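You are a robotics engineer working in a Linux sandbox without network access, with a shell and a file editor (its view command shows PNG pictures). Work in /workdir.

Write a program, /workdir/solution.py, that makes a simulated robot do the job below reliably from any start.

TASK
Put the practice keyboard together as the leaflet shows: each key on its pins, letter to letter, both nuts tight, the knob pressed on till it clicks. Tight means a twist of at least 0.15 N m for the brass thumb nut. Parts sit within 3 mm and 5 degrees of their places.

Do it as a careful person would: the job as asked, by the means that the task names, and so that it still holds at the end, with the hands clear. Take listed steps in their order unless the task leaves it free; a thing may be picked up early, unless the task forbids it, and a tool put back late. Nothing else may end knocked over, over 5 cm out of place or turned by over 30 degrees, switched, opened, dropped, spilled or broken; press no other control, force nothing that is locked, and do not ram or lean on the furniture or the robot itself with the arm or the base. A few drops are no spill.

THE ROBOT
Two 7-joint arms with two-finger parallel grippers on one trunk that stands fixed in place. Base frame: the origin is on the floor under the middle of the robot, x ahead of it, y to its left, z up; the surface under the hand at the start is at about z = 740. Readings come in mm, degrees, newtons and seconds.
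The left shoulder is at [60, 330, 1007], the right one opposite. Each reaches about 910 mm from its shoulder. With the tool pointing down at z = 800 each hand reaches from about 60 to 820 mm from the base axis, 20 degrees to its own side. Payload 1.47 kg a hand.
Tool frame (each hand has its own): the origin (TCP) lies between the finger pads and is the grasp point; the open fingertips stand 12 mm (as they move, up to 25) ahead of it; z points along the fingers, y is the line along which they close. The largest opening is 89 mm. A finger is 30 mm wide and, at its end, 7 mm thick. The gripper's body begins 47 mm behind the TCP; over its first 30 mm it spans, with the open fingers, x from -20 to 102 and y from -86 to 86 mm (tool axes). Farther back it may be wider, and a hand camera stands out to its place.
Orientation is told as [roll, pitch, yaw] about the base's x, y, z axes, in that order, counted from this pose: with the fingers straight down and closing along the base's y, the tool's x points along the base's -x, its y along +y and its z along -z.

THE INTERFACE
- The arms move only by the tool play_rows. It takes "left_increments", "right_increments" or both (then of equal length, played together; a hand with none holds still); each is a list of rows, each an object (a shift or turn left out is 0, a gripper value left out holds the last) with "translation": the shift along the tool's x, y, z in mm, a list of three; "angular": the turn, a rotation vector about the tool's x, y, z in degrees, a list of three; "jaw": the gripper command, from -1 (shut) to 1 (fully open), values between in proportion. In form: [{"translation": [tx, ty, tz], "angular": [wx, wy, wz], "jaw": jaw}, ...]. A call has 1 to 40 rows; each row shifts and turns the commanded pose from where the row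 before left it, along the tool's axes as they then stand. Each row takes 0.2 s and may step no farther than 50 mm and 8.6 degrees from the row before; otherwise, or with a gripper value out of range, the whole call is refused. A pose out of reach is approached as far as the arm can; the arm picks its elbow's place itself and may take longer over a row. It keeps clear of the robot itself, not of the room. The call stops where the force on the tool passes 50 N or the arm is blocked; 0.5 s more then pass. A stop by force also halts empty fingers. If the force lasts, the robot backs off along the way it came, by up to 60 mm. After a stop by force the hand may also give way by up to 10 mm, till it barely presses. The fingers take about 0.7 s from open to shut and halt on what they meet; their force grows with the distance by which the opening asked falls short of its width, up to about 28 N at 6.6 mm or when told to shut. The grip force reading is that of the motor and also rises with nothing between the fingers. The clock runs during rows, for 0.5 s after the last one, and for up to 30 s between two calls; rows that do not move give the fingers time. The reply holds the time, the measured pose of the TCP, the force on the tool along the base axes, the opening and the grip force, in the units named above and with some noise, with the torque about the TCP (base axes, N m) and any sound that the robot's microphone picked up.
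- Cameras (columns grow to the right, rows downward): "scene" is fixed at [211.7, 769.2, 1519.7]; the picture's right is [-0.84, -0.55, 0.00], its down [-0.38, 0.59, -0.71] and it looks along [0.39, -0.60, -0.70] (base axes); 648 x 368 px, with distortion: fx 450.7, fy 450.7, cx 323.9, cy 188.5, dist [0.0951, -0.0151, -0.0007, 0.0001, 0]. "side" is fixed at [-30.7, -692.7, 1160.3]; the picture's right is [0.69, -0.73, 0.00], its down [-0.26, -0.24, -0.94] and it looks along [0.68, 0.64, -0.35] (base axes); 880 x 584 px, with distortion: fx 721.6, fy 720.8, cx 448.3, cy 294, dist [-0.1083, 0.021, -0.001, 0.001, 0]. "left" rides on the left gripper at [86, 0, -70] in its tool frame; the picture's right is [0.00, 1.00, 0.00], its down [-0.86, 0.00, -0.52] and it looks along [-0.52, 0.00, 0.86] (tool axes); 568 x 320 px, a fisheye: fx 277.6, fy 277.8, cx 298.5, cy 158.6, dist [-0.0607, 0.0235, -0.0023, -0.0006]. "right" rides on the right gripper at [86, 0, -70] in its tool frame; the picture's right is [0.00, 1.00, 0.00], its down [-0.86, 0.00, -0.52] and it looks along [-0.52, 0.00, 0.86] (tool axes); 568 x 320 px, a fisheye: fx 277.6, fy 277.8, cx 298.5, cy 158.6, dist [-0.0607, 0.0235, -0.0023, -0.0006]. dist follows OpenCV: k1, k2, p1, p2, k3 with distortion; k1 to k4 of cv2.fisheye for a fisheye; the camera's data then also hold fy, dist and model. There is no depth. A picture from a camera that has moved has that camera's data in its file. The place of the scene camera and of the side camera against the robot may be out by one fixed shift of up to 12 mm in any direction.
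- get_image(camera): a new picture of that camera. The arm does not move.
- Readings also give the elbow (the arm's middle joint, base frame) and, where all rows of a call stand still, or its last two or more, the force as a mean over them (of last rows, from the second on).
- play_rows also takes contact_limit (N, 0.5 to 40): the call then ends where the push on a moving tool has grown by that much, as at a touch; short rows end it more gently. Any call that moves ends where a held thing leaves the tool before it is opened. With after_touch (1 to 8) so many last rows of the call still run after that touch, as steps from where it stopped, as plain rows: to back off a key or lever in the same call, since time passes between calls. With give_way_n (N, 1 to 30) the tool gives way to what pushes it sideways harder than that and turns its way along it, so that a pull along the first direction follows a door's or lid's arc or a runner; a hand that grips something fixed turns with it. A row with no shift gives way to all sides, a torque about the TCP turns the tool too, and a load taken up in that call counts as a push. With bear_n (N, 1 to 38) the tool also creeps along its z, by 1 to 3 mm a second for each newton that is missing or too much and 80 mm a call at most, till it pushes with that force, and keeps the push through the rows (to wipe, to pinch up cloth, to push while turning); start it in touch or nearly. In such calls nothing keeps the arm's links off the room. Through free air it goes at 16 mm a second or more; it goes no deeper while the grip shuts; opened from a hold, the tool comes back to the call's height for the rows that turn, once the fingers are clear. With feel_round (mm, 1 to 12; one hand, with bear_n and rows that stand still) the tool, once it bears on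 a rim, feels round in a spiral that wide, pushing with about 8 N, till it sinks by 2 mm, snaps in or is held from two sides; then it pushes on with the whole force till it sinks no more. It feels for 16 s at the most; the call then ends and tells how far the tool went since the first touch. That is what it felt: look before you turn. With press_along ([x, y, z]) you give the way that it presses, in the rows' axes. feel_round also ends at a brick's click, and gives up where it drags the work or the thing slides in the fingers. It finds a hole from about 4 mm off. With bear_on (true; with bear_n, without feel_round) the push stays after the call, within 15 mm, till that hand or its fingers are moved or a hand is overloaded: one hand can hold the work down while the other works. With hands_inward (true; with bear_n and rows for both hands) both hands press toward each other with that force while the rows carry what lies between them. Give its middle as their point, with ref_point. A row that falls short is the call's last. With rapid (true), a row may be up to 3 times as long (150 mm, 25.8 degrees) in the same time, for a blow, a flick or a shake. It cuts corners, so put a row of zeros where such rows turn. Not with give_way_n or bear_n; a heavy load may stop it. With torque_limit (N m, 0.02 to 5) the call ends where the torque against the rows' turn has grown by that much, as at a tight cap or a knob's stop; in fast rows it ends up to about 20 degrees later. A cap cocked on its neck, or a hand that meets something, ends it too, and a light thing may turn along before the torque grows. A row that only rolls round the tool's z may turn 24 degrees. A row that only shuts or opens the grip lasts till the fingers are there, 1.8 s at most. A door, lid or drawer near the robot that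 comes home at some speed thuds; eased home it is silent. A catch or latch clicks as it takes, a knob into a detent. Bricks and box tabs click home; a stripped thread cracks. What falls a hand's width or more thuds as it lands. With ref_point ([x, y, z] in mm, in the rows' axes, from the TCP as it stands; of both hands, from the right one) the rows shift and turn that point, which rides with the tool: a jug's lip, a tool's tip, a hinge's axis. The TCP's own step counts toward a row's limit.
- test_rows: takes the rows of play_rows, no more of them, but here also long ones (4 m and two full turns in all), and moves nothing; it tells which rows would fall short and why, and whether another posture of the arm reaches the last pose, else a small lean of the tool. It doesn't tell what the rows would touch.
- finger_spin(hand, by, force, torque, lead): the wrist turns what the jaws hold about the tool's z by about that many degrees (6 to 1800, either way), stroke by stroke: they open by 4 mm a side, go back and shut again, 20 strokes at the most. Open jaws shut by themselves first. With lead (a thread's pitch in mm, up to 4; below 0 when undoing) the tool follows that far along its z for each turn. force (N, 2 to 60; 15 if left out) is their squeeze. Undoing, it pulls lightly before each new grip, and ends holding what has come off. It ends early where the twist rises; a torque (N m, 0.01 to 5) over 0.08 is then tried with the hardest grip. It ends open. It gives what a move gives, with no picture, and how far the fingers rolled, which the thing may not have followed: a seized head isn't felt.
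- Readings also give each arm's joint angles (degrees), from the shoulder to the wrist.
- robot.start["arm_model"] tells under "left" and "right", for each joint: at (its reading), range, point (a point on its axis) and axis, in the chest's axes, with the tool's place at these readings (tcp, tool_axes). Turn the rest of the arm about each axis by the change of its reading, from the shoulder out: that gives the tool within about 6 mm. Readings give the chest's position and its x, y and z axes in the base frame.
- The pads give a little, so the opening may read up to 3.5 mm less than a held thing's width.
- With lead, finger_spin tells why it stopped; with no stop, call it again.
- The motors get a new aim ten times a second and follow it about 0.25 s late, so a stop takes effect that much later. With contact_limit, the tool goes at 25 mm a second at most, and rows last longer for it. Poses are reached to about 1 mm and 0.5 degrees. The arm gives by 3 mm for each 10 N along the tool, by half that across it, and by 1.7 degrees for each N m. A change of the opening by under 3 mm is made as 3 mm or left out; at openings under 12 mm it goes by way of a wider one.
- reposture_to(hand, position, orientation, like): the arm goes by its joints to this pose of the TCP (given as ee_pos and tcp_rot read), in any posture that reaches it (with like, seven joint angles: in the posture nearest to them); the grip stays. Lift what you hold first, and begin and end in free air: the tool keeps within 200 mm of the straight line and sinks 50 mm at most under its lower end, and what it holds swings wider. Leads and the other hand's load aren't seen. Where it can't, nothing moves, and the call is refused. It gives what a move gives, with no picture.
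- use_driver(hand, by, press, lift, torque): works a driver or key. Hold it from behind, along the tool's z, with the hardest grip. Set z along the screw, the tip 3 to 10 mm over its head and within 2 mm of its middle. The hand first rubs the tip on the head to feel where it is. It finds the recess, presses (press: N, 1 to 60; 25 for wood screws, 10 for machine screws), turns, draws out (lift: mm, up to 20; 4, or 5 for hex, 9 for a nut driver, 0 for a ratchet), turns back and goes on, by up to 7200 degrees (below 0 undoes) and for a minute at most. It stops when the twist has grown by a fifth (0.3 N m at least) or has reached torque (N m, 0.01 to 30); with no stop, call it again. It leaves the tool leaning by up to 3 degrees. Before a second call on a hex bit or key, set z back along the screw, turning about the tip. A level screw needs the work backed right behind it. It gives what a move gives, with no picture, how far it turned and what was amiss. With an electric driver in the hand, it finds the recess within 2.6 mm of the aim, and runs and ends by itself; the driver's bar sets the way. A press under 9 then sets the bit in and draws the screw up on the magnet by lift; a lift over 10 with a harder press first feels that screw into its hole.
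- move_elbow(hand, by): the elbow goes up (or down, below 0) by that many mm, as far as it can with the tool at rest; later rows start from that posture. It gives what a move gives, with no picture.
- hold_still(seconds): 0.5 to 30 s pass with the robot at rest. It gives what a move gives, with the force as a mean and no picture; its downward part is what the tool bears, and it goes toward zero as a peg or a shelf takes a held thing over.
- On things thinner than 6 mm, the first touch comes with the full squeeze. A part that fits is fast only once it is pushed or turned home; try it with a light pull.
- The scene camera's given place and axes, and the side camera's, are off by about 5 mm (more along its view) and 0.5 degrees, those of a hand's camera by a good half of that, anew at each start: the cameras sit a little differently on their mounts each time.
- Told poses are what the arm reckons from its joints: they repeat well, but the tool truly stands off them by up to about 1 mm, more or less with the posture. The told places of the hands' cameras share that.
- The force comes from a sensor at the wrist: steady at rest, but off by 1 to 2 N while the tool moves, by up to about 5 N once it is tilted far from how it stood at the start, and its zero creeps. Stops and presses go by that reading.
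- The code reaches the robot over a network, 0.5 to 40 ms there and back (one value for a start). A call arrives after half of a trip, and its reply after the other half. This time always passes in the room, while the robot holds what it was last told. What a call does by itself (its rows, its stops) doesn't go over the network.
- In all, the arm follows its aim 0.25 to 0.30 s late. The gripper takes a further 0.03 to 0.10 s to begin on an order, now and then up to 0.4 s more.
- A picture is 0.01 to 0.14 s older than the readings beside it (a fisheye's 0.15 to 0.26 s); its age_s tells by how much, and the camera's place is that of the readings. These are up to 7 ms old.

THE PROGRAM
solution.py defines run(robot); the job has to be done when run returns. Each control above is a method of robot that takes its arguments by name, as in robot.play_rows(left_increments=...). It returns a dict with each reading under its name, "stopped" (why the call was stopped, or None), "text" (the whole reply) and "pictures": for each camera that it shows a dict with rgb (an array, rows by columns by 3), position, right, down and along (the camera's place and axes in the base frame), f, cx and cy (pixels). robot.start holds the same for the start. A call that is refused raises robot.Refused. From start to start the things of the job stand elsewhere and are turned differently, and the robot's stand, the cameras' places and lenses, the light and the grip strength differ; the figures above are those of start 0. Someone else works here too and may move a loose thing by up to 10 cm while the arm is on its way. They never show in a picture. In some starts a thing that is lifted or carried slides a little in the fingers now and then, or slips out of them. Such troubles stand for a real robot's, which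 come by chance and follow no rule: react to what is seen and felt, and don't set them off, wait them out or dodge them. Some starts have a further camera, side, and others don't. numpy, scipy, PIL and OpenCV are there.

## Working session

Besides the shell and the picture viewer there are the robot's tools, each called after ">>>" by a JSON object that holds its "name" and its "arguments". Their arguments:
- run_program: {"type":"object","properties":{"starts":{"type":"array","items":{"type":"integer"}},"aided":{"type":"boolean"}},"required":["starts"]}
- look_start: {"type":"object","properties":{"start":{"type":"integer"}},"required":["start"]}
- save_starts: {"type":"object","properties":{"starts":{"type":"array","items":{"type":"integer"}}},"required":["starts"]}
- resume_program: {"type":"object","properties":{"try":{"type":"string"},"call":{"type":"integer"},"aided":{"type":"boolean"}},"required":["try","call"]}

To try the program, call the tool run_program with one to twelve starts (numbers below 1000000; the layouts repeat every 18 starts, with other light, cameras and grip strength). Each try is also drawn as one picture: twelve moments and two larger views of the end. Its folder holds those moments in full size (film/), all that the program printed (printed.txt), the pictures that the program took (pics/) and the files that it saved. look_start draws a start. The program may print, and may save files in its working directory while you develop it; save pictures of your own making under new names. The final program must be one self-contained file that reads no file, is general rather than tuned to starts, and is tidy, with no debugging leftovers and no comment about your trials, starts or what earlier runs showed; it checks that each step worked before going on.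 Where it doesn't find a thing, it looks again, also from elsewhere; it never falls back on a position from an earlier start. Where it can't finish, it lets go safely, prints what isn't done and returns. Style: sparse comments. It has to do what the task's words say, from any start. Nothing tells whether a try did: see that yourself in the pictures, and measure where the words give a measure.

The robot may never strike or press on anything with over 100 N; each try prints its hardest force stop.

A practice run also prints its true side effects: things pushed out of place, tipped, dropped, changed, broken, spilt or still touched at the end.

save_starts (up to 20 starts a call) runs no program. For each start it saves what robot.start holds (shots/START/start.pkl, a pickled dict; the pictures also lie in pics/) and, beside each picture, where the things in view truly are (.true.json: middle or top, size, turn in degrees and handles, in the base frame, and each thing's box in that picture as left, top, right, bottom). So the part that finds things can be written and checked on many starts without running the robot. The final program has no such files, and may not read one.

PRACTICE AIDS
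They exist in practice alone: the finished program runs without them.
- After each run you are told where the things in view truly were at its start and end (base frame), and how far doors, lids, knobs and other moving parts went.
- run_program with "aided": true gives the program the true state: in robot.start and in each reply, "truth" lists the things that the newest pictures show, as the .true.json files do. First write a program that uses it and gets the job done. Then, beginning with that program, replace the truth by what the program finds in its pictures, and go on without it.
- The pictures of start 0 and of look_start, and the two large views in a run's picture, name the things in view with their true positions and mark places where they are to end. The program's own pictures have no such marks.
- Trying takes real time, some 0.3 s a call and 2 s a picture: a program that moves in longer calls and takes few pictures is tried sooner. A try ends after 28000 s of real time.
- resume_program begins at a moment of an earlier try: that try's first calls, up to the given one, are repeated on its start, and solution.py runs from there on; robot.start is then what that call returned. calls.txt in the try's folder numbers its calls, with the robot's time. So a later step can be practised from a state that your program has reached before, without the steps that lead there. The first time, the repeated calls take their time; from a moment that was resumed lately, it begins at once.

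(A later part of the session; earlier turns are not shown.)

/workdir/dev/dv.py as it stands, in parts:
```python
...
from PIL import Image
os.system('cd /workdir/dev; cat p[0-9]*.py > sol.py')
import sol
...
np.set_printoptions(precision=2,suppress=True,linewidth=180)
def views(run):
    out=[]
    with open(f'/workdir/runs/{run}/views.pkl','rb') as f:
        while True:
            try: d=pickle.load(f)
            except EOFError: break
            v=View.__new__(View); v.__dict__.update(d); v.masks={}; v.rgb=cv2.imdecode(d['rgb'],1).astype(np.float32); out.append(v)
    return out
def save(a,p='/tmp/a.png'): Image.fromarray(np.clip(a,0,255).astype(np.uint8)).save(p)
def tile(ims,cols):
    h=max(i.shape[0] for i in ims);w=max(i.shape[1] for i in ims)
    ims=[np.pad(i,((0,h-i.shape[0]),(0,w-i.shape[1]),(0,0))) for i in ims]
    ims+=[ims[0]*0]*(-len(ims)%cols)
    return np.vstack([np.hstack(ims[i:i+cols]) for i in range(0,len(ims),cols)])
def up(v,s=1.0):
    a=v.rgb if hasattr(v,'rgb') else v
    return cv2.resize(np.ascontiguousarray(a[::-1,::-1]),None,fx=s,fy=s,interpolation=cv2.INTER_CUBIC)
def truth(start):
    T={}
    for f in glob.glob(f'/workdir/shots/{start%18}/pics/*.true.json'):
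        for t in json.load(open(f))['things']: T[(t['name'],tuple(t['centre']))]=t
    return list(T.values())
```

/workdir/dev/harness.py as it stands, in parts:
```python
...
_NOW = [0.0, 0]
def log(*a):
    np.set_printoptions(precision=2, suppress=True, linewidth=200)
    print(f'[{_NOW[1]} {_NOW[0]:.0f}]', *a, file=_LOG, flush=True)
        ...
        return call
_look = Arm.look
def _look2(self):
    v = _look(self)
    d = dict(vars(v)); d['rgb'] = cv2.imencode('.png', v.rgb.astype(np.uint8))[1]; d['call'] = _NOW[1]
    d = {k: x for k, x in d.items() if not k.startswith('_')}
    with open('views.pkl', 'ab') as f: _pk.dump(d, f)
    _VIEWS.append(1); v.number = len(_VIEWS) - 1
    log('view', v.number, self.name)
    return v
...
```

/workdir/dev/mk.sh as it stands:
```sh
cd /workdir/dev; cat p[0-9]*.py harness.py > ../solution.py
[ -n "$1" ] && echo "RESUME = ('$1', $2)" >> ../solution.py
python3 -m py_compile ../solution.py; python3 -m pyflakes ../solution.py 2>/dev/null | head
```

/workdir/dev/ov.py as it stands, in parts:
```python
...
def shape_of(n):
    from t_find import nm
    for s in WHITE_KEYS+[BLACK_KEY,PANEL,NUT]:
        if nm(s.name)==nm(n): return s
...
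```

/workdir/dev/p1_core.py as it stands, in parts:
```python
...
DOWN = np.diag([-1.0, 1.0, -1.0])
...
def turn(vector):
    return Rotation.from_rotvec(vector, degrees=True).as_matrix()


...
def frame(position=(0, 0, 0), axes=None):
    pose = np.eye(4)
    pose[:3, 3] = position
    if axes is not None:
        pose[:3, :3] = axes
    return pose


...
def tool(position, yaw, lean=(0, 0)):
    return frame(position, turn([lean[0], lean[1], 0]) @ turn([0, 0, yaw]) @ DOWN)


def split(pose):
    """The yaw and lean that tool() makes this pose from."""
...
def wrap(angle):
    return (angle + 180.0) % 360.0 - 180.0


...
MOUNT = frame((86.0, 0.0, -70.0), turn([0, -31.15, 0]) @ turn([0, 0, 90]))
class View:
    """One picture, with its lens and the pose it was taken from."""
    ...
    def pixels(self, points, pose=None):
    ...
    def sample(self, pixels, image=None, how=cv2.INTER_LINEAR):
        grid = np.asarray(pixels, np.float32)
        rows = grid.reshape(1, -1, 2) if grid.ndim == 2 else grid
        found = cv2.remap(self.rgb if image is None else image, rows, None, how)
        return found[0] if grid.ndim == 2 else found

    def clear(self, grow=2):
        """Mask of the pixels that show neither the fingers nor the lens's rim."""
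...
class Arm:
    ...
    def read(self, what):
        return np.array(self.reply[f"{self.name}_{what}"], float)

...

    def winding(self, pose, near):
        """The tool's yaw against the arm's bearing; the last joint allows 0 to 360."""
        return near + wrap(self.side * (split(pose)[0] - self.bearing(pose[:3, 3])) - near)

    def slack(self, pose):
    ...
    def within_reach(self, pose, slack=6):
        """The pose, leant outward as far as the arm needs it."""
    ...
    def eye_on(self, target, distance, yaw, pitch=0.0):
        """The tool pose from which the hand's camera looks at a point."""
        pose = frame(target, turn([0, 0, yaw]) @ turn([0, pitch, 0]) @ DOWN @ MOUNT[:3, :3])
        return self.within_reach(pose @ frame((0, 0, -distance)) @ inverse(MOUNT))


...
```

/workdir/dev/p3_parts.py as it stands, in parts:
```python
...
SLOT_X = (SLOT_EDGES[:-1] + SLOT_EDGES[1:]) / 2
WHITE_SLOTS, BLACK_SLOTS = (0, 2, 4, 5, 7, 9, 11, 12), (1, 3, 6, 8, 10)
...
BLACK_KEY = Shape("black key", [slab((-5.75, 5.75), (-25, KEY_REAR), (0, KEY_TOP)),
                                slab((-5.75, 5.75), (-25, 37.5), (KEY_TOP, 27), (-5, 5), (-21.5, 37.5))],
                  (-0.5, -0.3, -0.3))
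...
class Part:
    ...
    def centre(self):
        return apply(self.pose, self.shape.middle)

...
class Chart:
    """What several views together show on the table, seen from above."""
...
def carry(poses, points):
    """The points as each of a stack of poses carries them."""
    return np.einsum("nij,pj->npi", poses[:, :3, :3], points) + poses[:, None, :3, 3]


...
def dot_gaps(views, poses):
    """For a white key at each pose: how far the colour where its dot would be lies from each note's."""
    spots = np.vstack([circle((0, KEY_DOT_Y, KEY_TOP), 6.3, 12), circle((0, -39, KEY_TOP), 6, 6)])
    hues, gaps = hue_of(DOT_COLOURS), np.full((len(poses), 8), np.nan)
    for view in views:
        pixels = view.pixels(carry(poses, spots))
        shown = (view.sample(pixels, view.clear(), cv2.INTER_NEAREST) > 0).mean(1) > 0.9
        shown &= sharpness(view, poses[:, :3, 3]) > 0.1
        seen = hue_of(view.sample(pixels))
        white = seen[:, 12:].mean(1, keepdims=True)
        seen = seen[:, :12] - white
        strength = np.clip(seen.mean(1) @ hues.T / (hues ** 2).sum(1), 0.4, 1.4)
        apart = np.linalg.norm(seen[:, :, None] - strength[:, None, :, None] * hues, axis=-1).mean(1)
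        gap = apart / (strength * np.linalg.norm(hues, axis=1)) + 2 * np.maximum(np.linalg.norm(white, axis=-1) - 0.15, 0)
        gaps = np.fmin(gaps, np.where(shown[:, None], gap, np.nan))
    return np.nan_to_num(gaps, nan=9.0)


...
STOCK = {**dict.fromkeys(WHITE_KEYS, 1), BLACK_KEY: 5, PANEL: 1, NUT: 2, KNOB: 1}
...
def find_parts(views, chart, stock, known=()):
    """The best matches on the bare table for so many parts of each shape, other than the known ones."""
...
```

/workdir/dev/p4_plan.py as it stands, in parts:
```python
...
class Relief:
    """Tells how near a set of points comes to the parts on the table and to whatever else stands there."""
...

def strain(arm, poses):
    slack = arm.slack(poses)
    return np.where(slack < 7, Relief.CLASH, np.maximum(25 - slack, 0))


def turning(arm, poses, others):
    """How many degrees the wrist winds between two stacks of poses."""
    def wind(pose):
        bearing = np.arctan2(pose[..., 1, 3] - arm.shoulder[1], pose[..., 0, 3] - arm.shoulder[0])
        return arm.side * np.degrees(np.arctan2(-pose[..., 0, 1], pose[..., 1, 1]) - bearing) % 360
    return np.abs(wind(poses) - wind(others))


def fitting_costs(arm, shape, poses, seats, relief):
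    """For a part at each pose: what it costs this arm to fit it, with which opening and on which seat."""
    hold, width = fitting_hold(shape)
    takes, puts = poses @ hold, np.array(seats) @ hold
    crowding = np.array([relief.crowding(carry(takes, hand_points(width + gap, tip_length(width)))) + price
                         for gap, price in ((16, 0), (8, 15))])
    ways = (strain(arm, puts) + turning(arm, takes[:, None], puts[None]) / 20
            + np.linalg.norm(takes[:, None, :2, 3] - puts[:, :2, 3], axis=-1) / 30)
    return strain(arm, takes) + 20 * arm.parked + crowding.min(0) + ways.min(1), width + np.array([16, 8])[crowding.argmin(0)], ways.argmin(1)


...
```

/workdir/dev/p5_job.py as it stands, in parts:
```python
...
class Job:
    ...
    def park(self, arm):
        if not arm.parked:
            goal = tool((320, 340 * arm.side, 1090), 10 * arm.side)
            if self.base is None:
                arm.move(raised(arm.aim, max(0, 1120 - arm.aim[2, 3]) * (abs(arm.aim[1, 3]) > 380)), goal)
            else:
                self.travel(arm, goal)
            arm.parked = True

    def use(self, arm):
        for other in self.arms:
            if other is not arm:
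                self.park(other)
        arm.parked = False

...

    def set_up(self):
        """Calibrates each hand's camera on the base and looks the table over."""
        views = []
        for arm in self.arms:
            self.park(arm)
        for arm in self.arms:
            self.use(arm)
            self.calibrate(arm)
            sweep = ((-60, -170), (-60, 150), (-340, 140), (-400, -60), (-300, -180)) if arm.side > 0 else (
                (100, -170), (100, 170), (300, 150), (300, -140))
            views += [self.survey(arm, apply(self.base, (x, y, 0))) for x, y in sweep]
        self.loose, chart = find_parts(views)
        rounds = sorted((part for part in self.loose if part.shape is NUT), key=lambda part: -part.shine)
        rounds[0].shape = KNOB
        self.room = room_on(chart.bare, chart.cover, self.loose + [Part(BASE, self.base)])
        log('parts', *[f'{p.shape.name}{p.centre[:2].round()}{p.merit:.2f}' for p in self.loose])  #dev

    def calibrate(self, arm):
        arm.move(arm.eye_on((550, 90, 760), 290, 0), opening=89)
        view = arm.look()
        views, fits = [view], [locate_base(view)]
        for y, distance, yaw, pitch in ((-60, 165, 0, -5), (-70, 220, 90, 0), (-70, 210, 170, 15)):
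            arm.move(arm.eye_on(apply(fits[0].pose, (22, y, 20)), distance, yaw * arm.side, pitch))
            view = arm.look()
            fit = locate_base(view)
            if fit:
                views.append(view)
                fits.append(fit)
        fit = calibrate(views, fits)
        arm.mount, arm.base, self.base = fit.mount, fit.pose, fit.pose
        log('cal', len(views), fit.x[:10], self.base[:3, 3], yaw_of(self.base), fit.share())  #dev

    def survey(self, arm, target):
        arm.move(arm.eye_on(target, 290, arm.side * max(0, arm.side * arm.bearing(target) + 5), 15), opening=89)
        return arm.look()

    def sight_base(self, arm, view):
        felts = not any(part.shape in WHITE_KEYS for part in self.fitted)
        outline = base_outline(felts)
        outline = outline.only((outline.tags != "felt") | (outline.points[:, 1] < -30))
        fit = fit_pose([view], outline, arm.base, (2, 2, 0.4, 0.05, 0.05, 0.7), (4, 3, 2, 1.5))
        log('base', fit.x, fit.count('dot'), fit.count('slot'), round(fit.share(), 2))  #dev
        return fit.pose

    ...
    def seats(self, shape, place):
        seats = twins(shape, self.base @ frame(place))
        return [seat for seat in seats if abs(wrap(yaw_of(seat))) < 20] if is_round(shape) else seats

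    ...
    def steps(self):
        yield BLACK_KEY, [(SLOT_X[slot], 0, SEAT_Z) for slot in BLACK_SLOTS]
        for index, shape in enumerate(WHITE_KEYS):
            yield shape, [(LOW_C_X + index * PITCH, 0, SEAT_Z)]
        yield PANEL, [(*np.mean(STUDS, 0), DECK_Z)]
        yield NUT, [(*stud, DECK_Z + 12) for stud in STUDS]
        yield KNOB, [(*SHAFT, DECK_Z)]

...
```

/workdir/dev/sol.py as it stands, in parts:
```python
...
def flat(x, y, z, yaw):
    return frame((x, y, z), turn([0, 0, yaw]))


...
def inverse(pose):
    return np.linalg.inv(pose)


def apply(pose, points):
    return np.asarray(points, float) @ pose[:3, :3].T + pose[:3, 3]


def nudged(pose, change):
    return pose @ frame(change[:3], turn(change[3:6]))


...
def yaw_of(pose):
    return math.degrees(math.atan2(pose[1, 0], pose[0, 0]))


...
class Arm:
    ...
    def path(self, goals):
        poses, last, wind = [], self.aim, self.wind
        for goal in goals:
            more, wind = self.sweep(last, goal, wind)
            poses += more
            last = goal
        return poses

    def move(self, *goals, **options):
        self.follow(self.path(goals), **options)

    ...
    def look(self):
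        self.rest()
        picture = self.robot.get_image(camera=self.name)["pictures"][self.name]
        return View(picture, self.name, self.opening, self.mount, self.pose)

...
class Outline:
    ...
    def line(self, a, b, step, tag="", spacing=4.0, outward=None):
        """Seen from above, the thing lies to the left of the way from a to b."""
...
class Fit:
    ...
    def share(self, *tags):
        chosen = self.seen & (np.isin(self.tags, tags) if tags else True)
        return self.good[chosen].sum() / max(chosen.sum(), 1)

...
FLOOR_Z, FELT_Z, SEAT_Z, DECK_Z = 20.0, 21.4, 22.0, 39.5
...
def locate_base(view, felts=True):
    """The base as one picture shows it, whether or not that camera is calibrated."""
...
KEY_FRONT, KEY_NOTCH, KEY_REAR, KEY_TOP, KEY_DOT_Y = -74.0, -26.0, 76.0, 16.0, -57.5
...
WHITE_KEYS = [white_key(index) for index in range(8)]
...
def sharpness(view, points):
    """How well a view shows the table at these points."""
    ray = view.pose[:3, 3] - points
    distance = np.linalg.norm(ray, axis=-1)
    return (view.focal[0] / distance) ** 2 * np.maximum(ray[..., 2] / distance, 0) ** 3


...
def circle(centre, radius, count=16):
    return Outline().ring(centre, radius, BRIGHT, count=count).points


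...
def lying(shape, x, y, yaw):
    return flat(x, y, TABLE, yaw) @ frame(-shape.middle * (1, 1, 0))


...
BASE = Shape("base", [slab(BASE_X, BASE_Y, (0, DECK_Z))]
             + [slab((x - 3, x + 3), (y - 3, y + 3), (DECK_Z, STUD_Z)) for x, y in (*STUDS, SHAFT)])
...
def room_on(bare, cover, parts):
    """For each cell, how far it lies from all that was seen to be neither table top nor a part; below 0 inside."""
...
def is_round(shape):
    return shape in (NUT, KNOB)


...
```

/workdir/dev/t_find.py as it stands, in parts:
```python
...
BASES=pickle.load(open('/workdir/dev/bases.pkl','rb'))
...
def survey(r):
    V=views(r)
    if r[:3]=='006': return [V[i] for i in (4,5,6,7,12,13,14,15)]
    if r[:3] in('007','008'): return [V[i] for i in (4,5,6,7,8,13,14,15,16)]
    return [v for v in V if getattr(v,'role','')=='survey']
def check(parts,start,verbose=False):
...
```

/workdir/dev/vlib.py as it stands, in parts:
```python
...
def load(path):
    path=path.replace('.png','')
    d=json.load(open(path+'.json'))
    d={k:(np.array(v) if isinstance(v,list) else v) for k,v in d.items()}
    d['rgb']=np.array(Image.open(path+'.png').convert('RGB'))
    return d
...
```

```bash
cd /workdir/dev; cat > /tmp/c.py <<'E'
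import sys; sys.path.insert(0,'/workdir/dev')
from dv import *
from t_find import BASES
im=np.zeros((700,1200,3),np.uint8)+255
print({k:tuple(np.round(v)) for k,v in BASES.items()})
for s in range(18):
    bx,by=BASES[s]; base=flat(bx,by,740,-90)
    for t in truth(s):
        p=apply(inverse(base),t['centre']); n=t['name']
        col=(0,0,0) if 'black' in n else (0,0,255) if 'panel' in n else (255,160,0) if 'nut' in n else (255,0,0)
        L=50 if 'black' in n else 150 if 'panel' in n else 2 if 'nut' in n else 75
        a=np.radians(t['yaw']+90+(0 if 'panel' in n else 90)); d=L*np.array([np.cos(a),np.sin(a)])
        q=lambda p:(int(p[0]+650),int(350-p[1]))
        cv2.line(im,q(p[:2]-d),q(p[:2]+d),col,1); cv2.circle(im,q(p),3,col,-1)
cv2.rectangle(im,(500,350-89),(797,443),(0,160,0),2)
for x in range(-600,600,100): cv2.putText(im,str(x),(x+650,690),0,.4,(0,0,0))
for y in range(-300,350,100): cv2.putText(im,str(y),(0,350-y),0,.4,(0,0,0))
save(im)
E
python3 /tmp/c.py
```

```text
{0: (np.int64(623), np.int64(38)), 1: (np.int64(573), np.int64(88)), 2: (np.int64(573), np.int64(138)), 3: (np.int64(573), np.int64(88)), 4: (np.int64(573), np.int64(88)), 5: (np.int64(573), np.int64(88)), 6: (np.int64(623), np.int64(88)), 7: (np.int64(573), np.int64(38)), 8: (np.int64(573), np.int64(88)), 9: (np.int64(573), np.int64(88)), 10: (np.int64(573), np.int64(88)), 11: (np.int64(573), np.int64(88)), 12: (np.int64(623), np.int64(188)), 13: (np.int64(573), np.int64(38)), 14: (np.int64(573), np.int64(138)), 15: (np.int64(573), np.int64(88)), 16: (np.int64(573), np.int64(88)), 17: (np.int64(573), np.int64(38))}
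```

View /tmp/a.png

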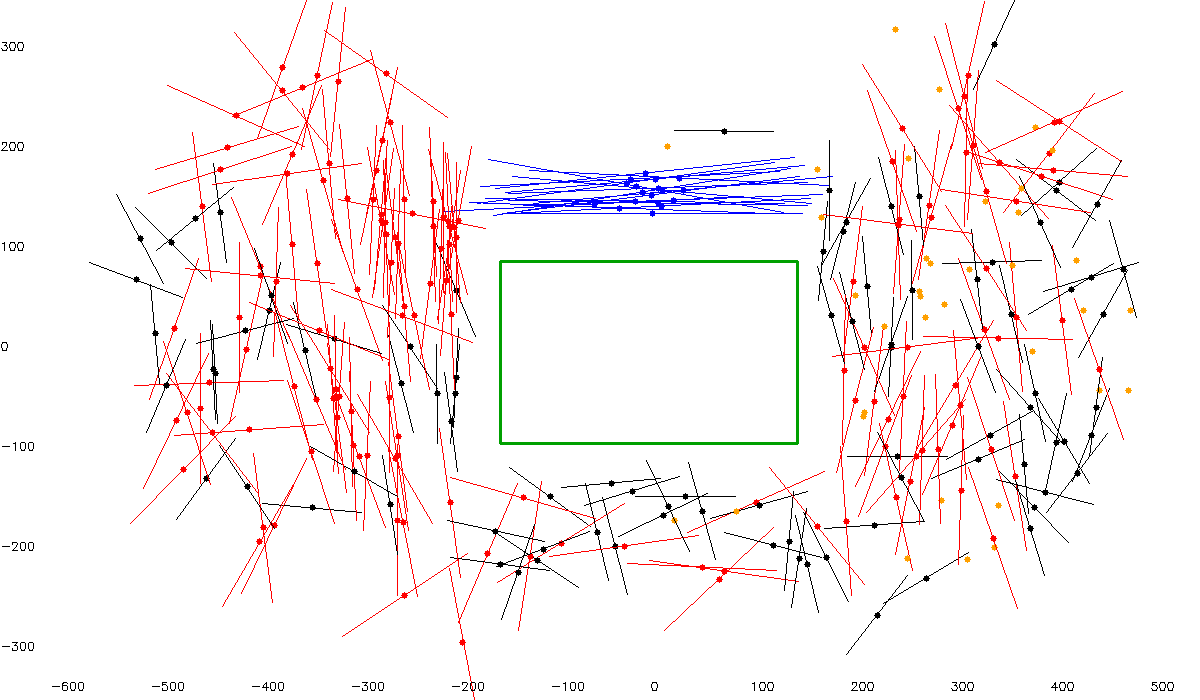

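```bash
cd /workdir/dev; python3 - <<'E'
import re
s=open('p1_core.py').read()
s=s.replace('''    def winding(self, pose, near):
        """The tool's yaw against the arm's bearing; the last joint allows 0 to 360."""
        return near + wrap(self.side * (split(pose)[0] - self.bearing(pose[:3, 3])) - near)
''','''    def winding(self, pose, near=180):
        """The tool's yaw against the arm's bearing; the last joint allows 5 to 355."""
        bearing = np.arctan2(pose[..., 1, 3] - self.shoulder[1], pose[..., 0, 3] - self.shoulder[0])
        yaw = np.arctan2(-pose[..., 0, 1] - pose[..., 1, 0], pose[..., 1, 1] - pose[..., 0, 0])
        return near + wrap(self.side * np.degrees(yaw - bearing) - near)
''')
s=s.replace('''        pose = frame(target, turn([0, 0, yaw]) @ turn([0, pitch, 0]) @ DOWN @ MOUNT[:3, :3])
        return self.within_reach(pose @ frame((0, 0, -distance)) @ inverse(MOUNT))
''','''        for more in range(0, 90, 5):
            pose = frame(target, turn([0, 0, yaw + self.side * more]) @ turn([0, pitch, 0]) @ DOWN @ MOUNT[:3, :3])
            pose = pose @ frame((0, 0, -distance)) @ inverse(MOUNT)
            if 15 < self.winding(pose) < 270:
                break
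        return self.within_reach(pose)
''')
open('p1_core.py','w').write(s)
s=open('p4_plan.py').read()
s=s.replace('''def strain(arm, poses):
    slack = arm.slack(poses)
    return np.where(slack < 7, Relief.CLASH, np.maximum(25 - slack, 0))
''','''def strain(arm, poses, spare=9):
    slack, wind = arm.slack(poses), 180 - np.abs(arm.winding(poses) - 180)
    return np.where((slack < 7) | (wind < spare), Relief.CLASH, np.maximum(25 - slack, 0) + 3 * np.maximum(16 - wind, 0))
''')
s=s.replace('''    """How many degrees the wrist winds between two stacks of poses."""
    def wind(pose):
        bearing = np.arctan2(pose[..., 1, 3] - arm.shoulder[1], pose[..., 0, 3] - arm.shoulder[0])
        return arm.side * np.degrees(np.arctan2(-pose[..., 0, 1], pose[..., 1, 1]) - bearing) % 360
    return np.abs(wind(poses) - wind(others))
''','''    return np.abs(arm.winding(poses) - arm.winding(others))
''')
s=s.replace("ways = (strain(arm, puts) +","ways = (strain(arm, puts, 5) +")
open('p4_plan.py','w').write(s)
E
cat > /tmp/c.py <<'E'
import sys; sys.path.insert(0,'/workdir/dev')
from dv import *
from t_find import BASES
from ov import shape_of
for y,l in ((30,(0,0)),(100,(20,25)),(-140,(-30,10))):
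    p=tool((500,0,800),y,l); print(split(p)[0], np.degrees(np.arctan2(-p[0,1]-p[1,0],p[1,1]-p[0,0])))
class R: pass
r=R(); r.start=pickle.load(open(f'/workdir/shots/0/start.pkl','rb')); arms=[Arm(r,'left'),Arm(r,'right')]
pic=r.start['pictures']['left']
def fake(arm,pose):
    v=View(pic,arm.name,89.,None,pose); v.told=v.pose=pose@MOUNT; return v
def test(L,Rr,dist,pitch):
    out=[];worst=[]
    for s in range(18):
        base=flat(*BASES[s],740,-90)
        V=[fake(a,a.eye_on(apply(base,(x,y,0)),dist,0,pitch)) for a,S in zip(arms,(L,Rr)) for x,y in S]
        for t in truth(s):
            sh=shape_of(t['name']); pose=lying(sh,*t['centre'][:2],t['yaw'])
            pts=apply(pose,sh.edges.points[::5])
            m=max(v.sample(v.pixels(pts),v.clear(),cv2.INTER_NEAREST).mean()**4*sharpness(v,pts).mean() for v in V)
            if sh in WHITE_KEYS:
                d=apply(pose,np.vstack([circle((0,KEY_DOT_Y,16),7,8),circle((0,-39,16),6,6)]))
                m=min(m,max((v.sample(v.pixels(d),v.clear(),cv2.INTER_NEAREST).min())*sharpness(v,d).mean() for v in V))
            out.append(m); worst.append((round(float(m),2),s,sh.name,tuple(apply(inverse(base),t['centre'])[:2].round())))
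    print(dist,pitch,np.percentile(out,[0,1,5,25,50]),sorted(worst)[:4], min(v.tool[2,3] for v in V))
test(((-60, -170), (-60, 150), (-340, 140), (-400, -60), (-300, -180)),((100, -170), (100, 170), (300, 150), (300, -140)),290,15)
for dist in (290,330):
  for pitch in (5,15):
    test(((-30, -180), (-30, 190), (-330, 230), (-370, 30), (-340, -170)),((300, -170), (320, 30), (290, 230)),dist,pitch)
    test(((-50, -190), (-80, 170), (-330, 250),(-380,110), (-370, -30), (-340, -170)),((280, -170), (320, -30),(320,110), (290, 250)),dist,pitch)
E
python3 /tmp/c.py
```

```text
29.999999999999996 29.999999999999996
100.0 100.0
-140.0 -140.0
290 15 [0.   0.05 0.2  0.45 0.63] [(0.0, 16, 'B', (np.float64(-423.0), np.float64(202.0))), (0.0, 17, 'B', (np.float64(-430.0), np.float64(180.0))), (0.05, 5, 'nut', (np.float64(449.0), np.float64(-40.0))), (0.05, 12, 'F', (np.float64(203.0), np.float64(69.0)))] 928.6824221230856
290 5 [0.07 0.15 0.25 0.4  0.52] [(0.07, 11, 'B', (np.float64(-414.0), np.float64(234.0))), (0.11, 1, 'black key', (np.float64(441.0), np.float64(73.0))), (0.12, 8, 'G', (np.float64(-252.0), np.float64(-87.0))), (0.15, 4, 'black key', (np.float64(427.0), np.float64(-123.0)))] 923.0875384665388
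290 5 [0.21 0.26 0.34 0.5  0.61] [(0.21, 1, 'black key', (np.float64(-514.0), np.float64(70.0))), (0.25, 1, 'black key', (np.float64(74.0), np.float64(219.0))), (0.25, 9, 'black key', (np.float64(-510.0), np.float64(111.0))), (0.26, 11, 'B', (np.float64(-414.0), np.float64(234.0)))] 923.0875384665388
290 15 [0.02 0.07 0.18 0.42 0.6 ] [(0.02, 15, 'black key', (np.float64(473.0), np.float64(81.0))), (0.04, 0, 'black key', (np.float64(196.0), np.float64(128.0))), (0.06, 13, 'low C', (np.float64(-267.0), np.float64(127.0))), (0.08, 1, 'black key', (np.float64(441.0), np.float64(73.0)))] 928.6824221230856
290 15 [0.14 0.24 0.35 0.55 0.66] [(0.14, 9, 'black key', (np.float64(-510.0), np.float64(111.0))), (0.17, 3, 'F', (np.float64(242.0), np.float64(189.0))), (0.24, 1, 'black key', (np.float64(-514.0), np.float64(70.0))), (0.24, 15, 'D', (np.float64(194.0), np.float64(-20.0)))] 928.6824221230856
330 5 [0.19 0.22 0.26 0.37 0.46] [(0.19, 7, 'black key', (np.float64(-199.0), np.float64(-72.0))), (0.2, 8, 'G', (np.float64(-252.0), np.float64(-87.0))), (0.22, 1, 'black key', (np.float64(-514.0), np.float64(70.0))), (0.22, 11, 'B', (np.float64(-414.0), np.float64(234.0)))] 958.9932710471263
330 5 [0.21 0.26 0.32 0.44 0.52] [(0.21, 1, 'black key', (np.float64(-514.0), np.float64(70.0))), (0.24, 11, 'B', (np.float64(-414.0), np.float64(234.0))), (0.25, 12, 'B', (np.float64(-260.0), np.float64(227.0))), (0.26, 1, 'black key', (np.float64(74.0), np.float64(219.0)))] 958.9932710471263
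330 15 [0.03 0.15 0.24 0.39 0.51] [(0.03, 15, 'black key', (np.float64(473.0), np.float64(81.0))), (0.04, 0, 'black key', (np.float64(196.0), np.float64(128.0))), (0.09, 13, 'low C', (np.float64(-267.0), np.float64(127.0))), (0.16, 1, 'black key', (np.float64(441.0), np.float64(73.0)))] 967.1038935495872
330 15 [0.16 0.21 0.35 0.47 0.55] [(0.16, 17, 'black key', (np.float64(179.0), np.float64(160.0))), (0.17, 9, 'black key', (np.float64(447.0), np.float64(146.0))), (0.2, 1, 'black key', (np.float64(-514.0), np.float64(70.0))), (0.21, 13, 'nut', (np.float64(167.0), np.float64(181.0)))] 967.1038935495872
```

```bash
cd /workdir/dev; cat > /tmp/c.py <<'E'
import sys; sys.path.insert(0,'/workdir/dev')
from dv import *
for s in range(18):
    print(s,[(t['centre'],t['yaw']) for t in truth(s) if 'panel' in t['name']])
print([t for t in truth(0) if 'panel' in t['name'] or 'nut' in t['name']])
V=views('008_start0')
save(tile([up(V[i],1.5) for i in (5,14)],1))
E
python3 /tmp/c.py; ls /workdir /workdir/runs/005_start0
```

```text
0 [([800.0, 43.0, 746.0], -84.0)]
1 [([723.0, 65.0, 746.0], -88.0)]
2 [([719.0, 194.0, 746.0], -87.0)]
3 [([740.0, 112.0, 746.0], -82.0)]
4 [([728.0, 87.0, 746.0], -83.0)]
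5 [([710.0, 86.0, 746.0], -90.0)]
6 [([770.0, 80.0, 746.0], -91.0)]
7 [([735.0, 30.0, 746.0], -88.0)]
8 [([745.0, 59.0, 746.0], -93.0)]
9 [([715.0, 119.0, 746.0], -92.0)]
10 [([737.0, 102.0, 746.0], -100.0)]
11 [([733.0, 76.0, 746.0], -95.0)]
12 [([767.0, 177.0, 746.0], -87.0)]
13 [([722.0, 53.0, 746.0], -91.0)]
14 [([733.0, 105.0, 746.0], 95.0)]
15 [([731.0, 96.0, 746.0], -81.0)]
16 [([744.0, 83.0, 746.0], -85.0)]
17 [([744.0, 58.0, 746.0], -87.0)]
[{'name': 'top panel', 'centre': [800.0, 43.0, 746.0], 'size': [300.0, 50.0, 12.0], 'yaw': -84.0, 'tilt': 0, 'foot_top_z': [740.0, 752.0], 'box': [194, 226, 312, 258]}, {'name': 'brass thumb nut', 'centre': [884.0, -251.0, 748.0], 'size': [24.0, 24.0, 16.0], 'yaw': 121.0, 'tilt': 0, 'foot_top_z': [740.0, 756.0]}, {'name': 'brass thumb nut', 'centre': [772.0, -297.0, 748.0], 'size': [24.0, 24.0, 16.0], 'yaw': 18.0, 'tilt': 0, 'foot_top_z': [740.0, 756.0], 'box': [107, 217, 117, 229]}]
/workdir:
__pycache__
dev
pics
runs
shots
solution.py
start0

/workdir/runs/005_start0:
calls.txt
film
film.png
log.txt
pics
printed.txt
solution.py
```

View /tmp/a.png

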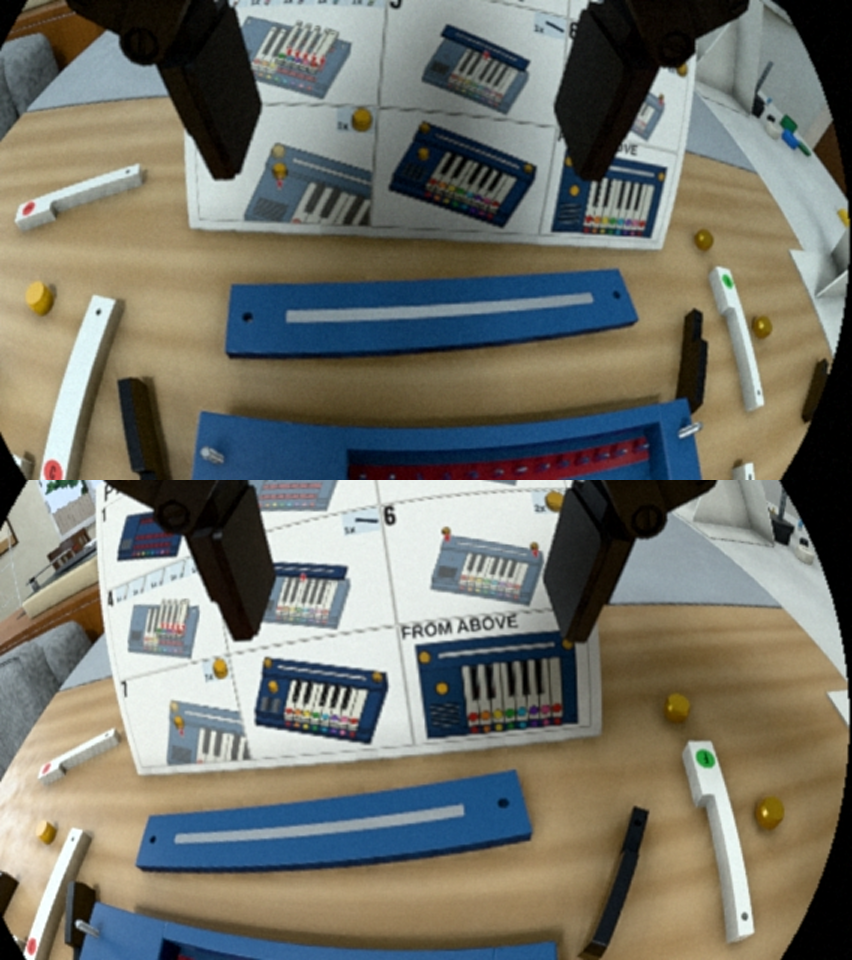

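```bash
cd /workdir/dev; python3 - <<'E'
s=open('p5_job.py').read()
a=s.index('    def set_up(self):'); b=s.index('    def sight_base(')
s=s[:a]+'''    def set_up(self):
        """Calibrates each hand's camera on the base and looks the table over."""
        views = []
        for arm in self.arms:
            self.use(arm)
            views += self.calibrate(arm) + self.sweep(arm)
        for v in views: v.role = 'survey'; dump(v)  #dev
        chart = self.take_stock(views)
        self.room = room_on(chart.bare, chart.cover, self.loose + [Part(BASE, self.base)])

    def calibrate(self, arm):
        arm.move(arm.eye_on((570, 90, 760), 290, 0), opening=89)
        view = arm.look()
        views, fits = [view], [locate_base(view)]
        for y, distance, yaw, pitch in ((-60, 165, 0, -5), (-70, 220, 90, 0)):
            arm.move(arm.eye_on(apply(fits[0].pose, (22, y, 20)), distance, yaw * arm.side, pitch))
            view = arm.look()
            fit = locate_base(view)
            if fit:
                views.append(view)
                fits.append(fit)
        fit = calibrate(views, fits)
        arm.mount, arm.base, self.base = fit.mount, fit.pose, fit.pose
        log('cal', len(views), fit.x[:10], self.base[:3, 3], yaw_of(self.base), fit.share())  #dev
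        views[0].pose = nudged(views[0].told, arm.mount)
        return views[:1]

    def sweep(self, arm):
        targets = (((-50, -190), (-80, 170), (-330, 250), (-380, 110), (-370, -30), (-340, -170)) if arm.side > 0 else
                   ((290, 250), (320, 110), (320, -30), (280, -170)))
        return [self.survey(arm, apply(self.base, (x, y, 0))) for x, y in targets]

    def survey(self, arm, target):
        arm.move(arm.eye_on(target, 305, 0, 6), opening=89)
        return arm.look()

    def take_stock(self, views):
        chart = Chart(views)
        self.loose = find_parts(views, chart, STOCK, [Part(BASE, self.base)])
        log('parts', *[f'{p.shape.name}{p.centre[:2].round()}{p.merit:.2f}' for p in self.loose])  #dev
        return chart

'''+s[b:]
s=s.replace("tool((320, 340 * arm.side, 1090), 10 * arm.side)","tool((320, 340 * arm.side, 1090), 28 * arm.side)")
s=s.replace('''        yield BLACK_KEY, [(SLOT_X[slot], 0, SEAT_Z) for slot in BLACK_SLOTS]
        for index, shape in enumerate(WHITE_KEYS):
''','''        if 0: yield BLACK_KEY, [(SLOT_X[slot], 0, SEAT_Z) for slot in BLACK_SLOTS]
        for index, shape in enumerate(WHITE_KEYS[:0]):
''')
s=s.replace("""        return [seat for seat in seats if abs(wrap(yaw_of(seat))) < 20] if is_round(shape) else seats""","""        return [seat for seat in seats if abs(wrap(yaw_of(seat))) < 50] if is_round(shape) else seats""")
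open('p5_job.py','w').write(s)
s=open('harness.py').read()
s=s.replace('''    d = dict(vars(v)); d['rgb'] = cv2.imencode('.png', v.rgb.astype(np.uint8))[1]; d['call'] = _NOW[1]
    d = {k: x for k, x in d.items() if not k.startswith('_')}
    with open('views.pkl', 'ab') as f: _pk.dump(d, f)
''','''    dump(v, 'views.pkl')
''')
s=s.replace('''_look = Arm.look
''','''def dump(v, name='survey.pkl'):
    d = dict(vars(v)); d['rgb'] = cv2.imencode('.png', v.rgb.astype(np.uint8))[1]; d['call'] = _NOW[1]
    d = {k: x for k, x in d.items() if k not in ('masks', 'classes', 'shine')}
    with open(name, 'ab') as f: _pk.dump(d, f)
_look = Arm.look
''')
open('harness.py','w').write(s)
s=open('dv.py').read()
s=s.replace("def views(run):","def views(run,name='views'):").replace("{run}/views.pkl","{run}/{name}.pkl")
open('dv.py','w').write(s)
s=open('t_find.py').read()
s=s.replace("return [v for v in V if getattr(v,'role','')=='survey']","return views(r,'survey')")
open('t_find.py','w').write(s)
s=open('p3_parts.py').read()
s=s.replace("shown &= sharpness(view, poses[:, :3, 3]) > 0.1","shown &= sharpness(view, carry(poses, spots[:1])[:, 0]) > 0.06")
open('p3_parts.py','w').write(s)
E
sh mk.sh; python3 t_find.py 008_start0 008_start30
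```

```text
008_start0 | 10.0 | knob [777. 370.] m0.92
   round ['0.73/0.92', '0.88/0.60', '0.81/0.56']Traceback (most recent call last):
  File "/workdir/dev/t_find.py", line 26, in <module>
    V=survey(r); t=time.time(); ch=Chart(V); n=int(r.split('start')[1]); base=Part(BASE,flat(*BASES[n%18],740,-90))
  File "/workdir/dev/t_find.py", line 8, in survey
    if r[:3] in('007','008'): return [V[i] for i in (4,5,6,7,8,13,14,15,16)]
                                      ~^^^
IndexError: list index out of range
```

>>> {"name": "run_program", "arguments": {"starts": [1,7]}}

```text
start 1: the program ran to its end; ended at 424 s after 172 calls; force stops 0; side effects: none; picture: runs/010_start1/film.png
truly, at the start (base frame, mm): low c piano key middle [752.0, 362.0, 748.0], turned -102.0 degrees; black piano key middle [529.0, 283.0, 753.0], turned -95.0 degrees; note d piano key middle [761.0, -261.0, 748.0], turned 131.0 degrees; black piano key middle [416.0, -296.0, 753.0], turned 134.0 degrees; note e piano key middle [514.0, 538.0, 748.0], turned -90.0 degrees; note f piano key middle [594.0, -246.0, 748.0], turned -70.0 degrees; black piano key middle [646.0, -353.0, 753.0], turned -163.0 degrees; note g piano key middle [466.0, 379.0, 748.0], turned 111.0 degrees; black piano key middle [643.0, 602.0, 753.0], turned 160.0 degrees; note a piano key middle [421.0, -18.0, 748.0], turned -156.0 degrees; black piano key middle [792.0, 14.0, 753.0], turned 179.0 degrees; note b piano key middle [768.0, 446.0, 748.0], turned -113.0 degrees; high c piano key middle [721.0, 305.0, 748.0], turned -87.0 degrees; top panel middle [723.0, 65.0, 746.0], turned -88.0 degrees; brass thumb nut middle [507.0, -125.0, 748.0], turned 42.0 degrees; brass thumb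 nut middle [423.0, -203.0, 748.0], turned 82.0 degrees
truly, at the end (base frame, mm): low c piano key middle [752.0, 362.0, 748.0], turned -102.0 degrees; black piano key middle [529.0, 283.0, 753.0], turned -95.0 degrees; note d piano key middle [761.0, -261.0, 748.0], turned 131.0 degrees; black piano key middle [416.0, -296.0, 753.0], turned 134.0 degrees; note e piano key middle [514.0, 538.0, 748.0], turned -90.0 degrees; note f piano key middle [594.0, -246.0, 748.0], turned -70.0 degrees; black piano key middle [646.0, -353.0, 753.0], turned -163.0 degrees; note g piano key middle [466.0, 379.0, 748.0], turned 111.0 degrees; black piano key middle [643.0, 602.0, 753.0], turned 160.0 degrees; note a piano key middle [421.0, -18.0, 748.0], turned -156.0 degrees; black piano key middle [792.0, 14.0, 753.0], turned 179.0 degrees; note b piano key middle [768.0, 446.0, 748.0], turned -113.0 degrees; high c piano key middle [721.0, 305.0, 748.0], turned -87.0 degrees; top panel middle [634.0, 89.0, 785.0], turned -90.0 degrees; brass thumb nut middle [634.0, -48.0, 799.0], turned 55.0 degrees; brass thumb nut middle [490.0, -244.0, 748.0], turned 82.0 degrees

start 7: the program ran to its end; ended at 545 s after 192 calls; force stops 0; side effects: none; picture: runs/010_start7/film.png
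truly, at the start (base frame, mm): low c piano key middle [723.0, 284.0, 748.0], turned -89.0 degrees; black piano key middle [501.0, 237.0, 753.0], turned -83.0 degrees; note d piano key middle [770.0, -361.0, 748.0], turned -127.0 degrees; black piano key middle [377.0, 73.0, 753.0], turned -75.0 degrees; note e piano key middle [381.0, 428.0, 748.0], turned -120.0 degrees; note f piano key middle [698.0, -210.0, 748.0], turned -88.0 degrees; black piano key middle [482.0, -376.0, 753.0], turned -59.0 degrees; note g piano key middle [554.0, 358.0, 748.0], turned 122.0 degrees; black piano key middle [704.0, 493.0, 753.0], turned 39.0 degrees; note a piano key middle [576.0, -219.0, 748.0], turned 7.0 degrees; black piano key middle [692.0, -155.0, 753.0], turned -104.0 degrees; note b piano key middle [841.0, 350.0, 748.0], turned 84.0 degrees; high c piano key middle [703.0, 230.0, 748.0], turned -100.0 degrees; top panel middle [735.0, 30.0, 746.0], turned -88.0 degrees; brass thumb nut middle [511.0, -176.0, 748.0], turned 45.0 degrees; brass thumb nut middle [533.0, -440.0, 748.0], turned 3.0 degrees
truly, at the end (base frame, mm): low c piano key middle [723.0, 284.0, 748.0], turned -89.0 degrees; black piano key middle [501.0, 237.0, 753.0], turned -83.0 degrees; note d piano key middle [770.0, -361.0, 748.0], turned -127.0 degrees; black piano key middle [377.0, 73.0, 753.0], turned -75.0 degrees; note e piano key middle [381.0, 428.0, 748.0], turned -120.0 degrees; note f piano key middle [698.0, -210.0, 748.0], turned -88.0 degrees; black piano key middle [482.0, -376.0, 753.0], turned -59.0 degrees; note g piano key middle [554.0, 358.0, 748.0], turned 122.0 degrees; black piano key middle [704.0, 493.0, 753.0], turned 39.0 degrees; note a piano key middle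 [576.0, -219.0, 748.0], turned 7.0 degrees; black piano key middle [692.0, -155.0, 753.0], turned -104.0 degrees; note b piano key middle [841.0, 350.0, 748.0], turned 84.0 degrees; high c piano key middle [703.0, 230.0, 748.0], turned -100.0 degrees; top panel middle [638.0, 41.0, 785.0], turned -90.0 degrees; brass thumb nut middle [637.0, 176.0, 799.0], turned 65.0 degrees; brass thumb nut middle [639.0, -96.0, 799.0], turned 43.0 degrees
```

```bash
cd /workdir/runs; grep -v "view" 010_start1/log.txt | cut -c1-420 | sed 's/left_[a-z_ ]*: [^\n]*//' | head -150
```

```text
[10 14] cal 3 [-2.49  3.93 -4.15  0.18 -0.04  0.06  2.77  0.51 -0.03 -0.14] [573.89  87.7  739.97] -90.51132245054366 0.9714937286202965
[38 49] cal 3 [-2.7  -3.97  2.64 -0.14  0.11  0.53  2.21 -1.37 -0.01 -0.48] [574.17  86.74 739.99] -90.21412964512149 0.9621951219512195
[50 63] parts low C[751. 363.]0.99 A[422. -18.]0.99 D[ 761. -262.]0.99 E[515. 539.]0.99 B[768. 447.]0.98 black key[792.  14.]0.98 high C[720. 305.]0.98 black key[ 645. -355.]0.98 black key[ 415. -297.]0.96 G[465. 379.]0.94 black key[644. 602.]0.94 black key[529. 283.]0.92 F[ 595. -247.]0.89 knob[350. 261.]0.85 top panel[723.  65.]0.84 nut[ 423. -204.]0.82 nut[ 508. -126.]0.79
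[50 63] checkpoint 50
[50 63] plan top panel [722.75  64.66 745.13] left 50 58
[54 83] take top panel [ 0.59  0.54  0.22 -0.    0.   -0.23] 224 1.0
[57 87] gripped 0.0 50.0 27.6 [0.  0.1 0.1] [ 0.31 -0.11 -0.78  0.2   0.   -0.1 ]
[58 88] before [0.1 0.  0. ] [0.04 0.03 0.03]
[60 89] held [ 0.76  0.76  0.06  0.09  0.04 -0.05] 174 1.0 [0.4  0.02 0.07 0.2  0.07 0.02]
[62 91] weight [ 0.1  0.  -1.1] [0.05 0.02 0.02] 50.0
[65 95] held [ 0.81  0.36  0.24 -0.04  0.34 -0.02] 136 0.78 [0.41 0.03 0.17 0.25 0.11 0.02]
[65 95] slip [ 0.93 -0.36  0.01 -0.04 -0.34 -0.02] 50.0
[65 95] base [-0.41 -1.03 -0.13  0.01 -0.    0.17] 82 5 0.51
[70 100] settled [ 0.38  0.25  0.6  -0.01 -0.37 -0.23] [-0.05 -0.37 -0.77 -0.12 -0.19 -0.41]
[71 102] down 6.4 [-0.27 -0.54 -5.6  -0.11 -0.27 -0.03] [ 1.5  0.2 -1.6] [ 0.15 -0.01  0.24]
[77 108] down 2.1 [-0.24 -0.24 -1.6   0.09  0.03  0.07] [ 0.9  0.7 -0.7] [-0.07 -0.03  0.08]
[83 113] down 0.0 [-0.23 -0.24 -0.6  -0.01  0.23  0.07] [2.5 1.1 1. ] [-0.13 -0.06 -0.04]
[85 114] held [ 0.87  0.27 -2.67  0.14 -2.53 -0.16] 148 0.89 [0.42 0.02 0.08 0.21 0.09 0.02]
[90 120] base [-0.56 -0.16  0.15 -0.    0.01  0.  ] 108 70 1.0
[90 120] seated [-0.57 -0.47 -0.5   1.12  0.07 -0.07] 244 0.79 [0.49 0.11 0.13 0.17 0.24 0.2 ]
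[90 120] checkpoint 90
[90 120] plan nut [ 507.63 -125.87  747.6 ] left 5 39.8
[93 124] take nut [-0.35  1.68  0.15 -0.    0.   -0.  ] 58 0.83
[96 127] gripped 0.0 23.2 28.1 [ 0.2  0.  -0.2] [ 0.29 -0.21 -0.65 -0.    0.1   0.1 ]
[97 128] before [ 0.2  0.1 -0.2] [0.01 0.05 0.02]
[99 129] held [-0.27  0.7   0.5   0.   -0.01 -0.  ] 34 0.79 [0.33 0.06 0.34 0.1  0.1  0.01]
[103 133] held [-0.46  0.48  0.41  0.   -0.01 -0.  ] 19 0.48 [0.37 0.09 0.39 0.1  0.1  0.01]
[103 133] slip [-0.46 -0.48  0.41  0.    0.01  0.  ] 23.2
[107 138] nut down 9.23491733252456 [-0.22 -0.23 -8.49 -0.   -0.1   0.09]
[110 147] felt [ 2.2  -0.42 -5.98  0.5  -0.6  -0.31] 330.0]
the left tool went since the first touch: [-3.5, -0.4, -0.6]
chest position: [-0.1, -0.0, 1007.0]
chest axes: [[1.0, 0.0, 0.0002], [0.0, 1.0, 0.0], [-0.0002, 0.0, 1.0]]
stopped in row 3 (left hand): it sank and bears again, or is held from two sides; the commanded pose is now the measured one
[111 215] spun [ 2.82  0.36 -3.38  1.28 -0.28 29.69] 35.6 None , -27.8]
right_ft_force: [0.1, 0.1, 0.2]
right_mean force: [-0.02, 0.06, 0.19]
right_moment: [0.0, 0.02, 0.01]
right_gripper_width: 88.8
right_finger_force: 0.1
right_joint angles: [31.1, -46.5, -19.9, 131.8, -14.4, 92.7, -135.9]
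right_elbow: [-83.9, -437.0, 1244.0]
chest position: [0.1, -0.0, 1007.0]
chest axes: [[1.0, 0.0, 0.0], [0.0, 1.0, 0.0], [0.0, 0.0, 1.0]]
fingers rolled: 1110.0
strokes: 7
[112 274] spun [ 2.92 -0.03 -1.58  1.04 -0.36 39.79] 35.6 None 27.8]
right_ft_force: [-0.2, -0.1, 0.4]
right_mean force: [-0.21, -0.02, 0.48]
right_moment: [0.02, -0.02, 0.0]
right_gripper_width: 88.8
right_finger_force: 0.1
right_joint angles: [31.1, -46.5, -19.9, 131.8, -14.4, 92.7, -135.8]
right_elbow: [-83.9, -438.1, 1244.0]
chest position: [0.1, -0.0, 1007.0]
chest axes: [[1.0, 0.0, 0.0], [0.0, 1.0, 0.0], [0.0, 0.0, 1.0]]
fingers rolled: 910.0
strokes: 6
[113 298] spun [  2.23   1.03  -0.98   0.93   0.28 -53.11] 35.6 the twist at the wrist rose to the torque asked for 09, -0.04, 0.47]
right_moment: [0.02, -0.01, 0.01]
right_gripper_width: 88.8
right_finger_force: 0.0
right_joint angles: [31.1, -46.5, -19.9, 131.8, -14.4, 92.7, -135.8]
right_elbow: [-83.9, -438.1, 1244.0]
chest position: [0.1, -0.0, 1007.0]
chest axes: [[1.0, 0.0, 0.0], [0.0, 1.0, 0.0], [0.0, 0.0, 1.0]]
fingers rolled: 132.0
strokes: 3
stopped: the twist at the wrist rose to the torque asked for
[118 301] checkpoint 118
[118 301] plan nut [ 422.9  -203.76  747.31] left 16 39.8
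[121 310] take nut [-0.13  0.18  0.14 -0.   -0.    0.  ] 58 0.87
[124 313] gripped 0.0 0.0 23.4 [ 0.4  0.  -0.3] [ 0.07  0.08  0.84 -0.    0.1   0.08]
[125 314] before [ 0.4 -0.1 -0.3] [0.03 0.05 0.01]
[127 315] held [0. 0. 0. 0. 0. 0.] 0 0.0 [1.5  0.5  1.   0.1  0.1  0.01]
[131 321] held [0. 0. 0. 0. 0. 0.] 0 0.0 [1.5  0.5  1.   0.1  0.1  0.01]
[131 321] slip [ 0.  0. -0. -0.  0. -0.] 0.0
[136 327] nut down 4.248326356383814 [ 0.01  0.28 -4.48  0.    0.4  -0.41]
[139 345] felt [-0.93  0.25 -4.48 -0.1   0.3  -0.51] 19.9, 131.8, -14.4, 92.7, -135.8]
right_elbow: [-83.9, -438.1, 1244.0]
left joints allow a turn about the tool's z of: [360.0, -40.0]
the left tool went since the first touch: [0.7, -0.2, 0.0]
chest position: [-0.1, -0.0, 1007.0]
chest axes: [[1.0, 0.0, 0.0002], [0.0, 1.0, 0.0], [-0.0002, 0.0, 1.0]]
[140 382] spun [  -0.07   -0.84   -1.28    0.31    0.   -179.31] 12.8 it turns too hard, or the strokes slip, at about 0.13 N m , -0.1, 0.16]
right_moment: [0.01, 0.0, 0.0]
right_gripper_width: 88.8
right_finger_force: 0.2
right_joint angles: [31.1, -46.5, -19.9, 131.8, -14.4, 92.7, -135.8]
right_elbow: [-83.9, -438.1, 1244.0]
chest position: [0.1, -0.0, 1007.0]
chest axes: [[1.0, 0.0, 0.0], [0.0, 1.0, 0.0], [0.0, 0.0, 1.0]]
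fingers rolled: 321.0
strokes: 4
stopped: it turns too hard, or the strokes slip, at about 0.13 N m
[145 386] checkpoint 145
[145 386] plan knob [349.95 261.44 748.59] left 8 38.6
[148 392] take knob [ 0.25 -0.29 -0.17 -0.    0.    0.  ] 50 0.83
[151 395] gripped 0.0 24.0 27.5 [ 0.3 -0.3 -0.1] [ 0.35 -0.97 -0.1  -0.   -0.    0.18]
[152 396] before [ 0.3 -0.2 -0.4] [0.05 0.06 0.  ]
[154 397] held [ 0.54  0.52 -0.65  0.    0.    0.  ] 23 0.59 [0.31 0.09 0.33 0.1  0.1  0.01]
[158 402] held [-0.33  0.63  0.27 -0.    0.   -0.  ] 30 0.73 [0.29 0.09 0.3  0.1  0.1  0.01]
[158 402] slip [-0.33 -0.63  0.27 -0.   -0.   -0.  ] 24.0
[163 408] knob down 8.299047216774966 [ 0.43  0.25 -8.2   0.    0.    0.29]
[166 419] felt [ 5.68  1.73 -0.6  -0.4  -1.4  -0.12] [ 0.4 -0.4 -0.3] [80.0, -350.0]
the left tool went since the first touch: [-4.9, -1.6, -0.1]
chest position: [0.2, -0.0, 1007.0]
chest axes: [[1.0, 0.0, 0.0], [0.0, 1.0, 0.0], [0.0, 0.0, 1.0]]
stopped in row 3 (left hand): it sank and bears again, or is held from two sides; the commanded pose is now the measured one
[172 424] checkpoint 172
[172 424] real 802.1850748062134 cpu 23.521580503
```

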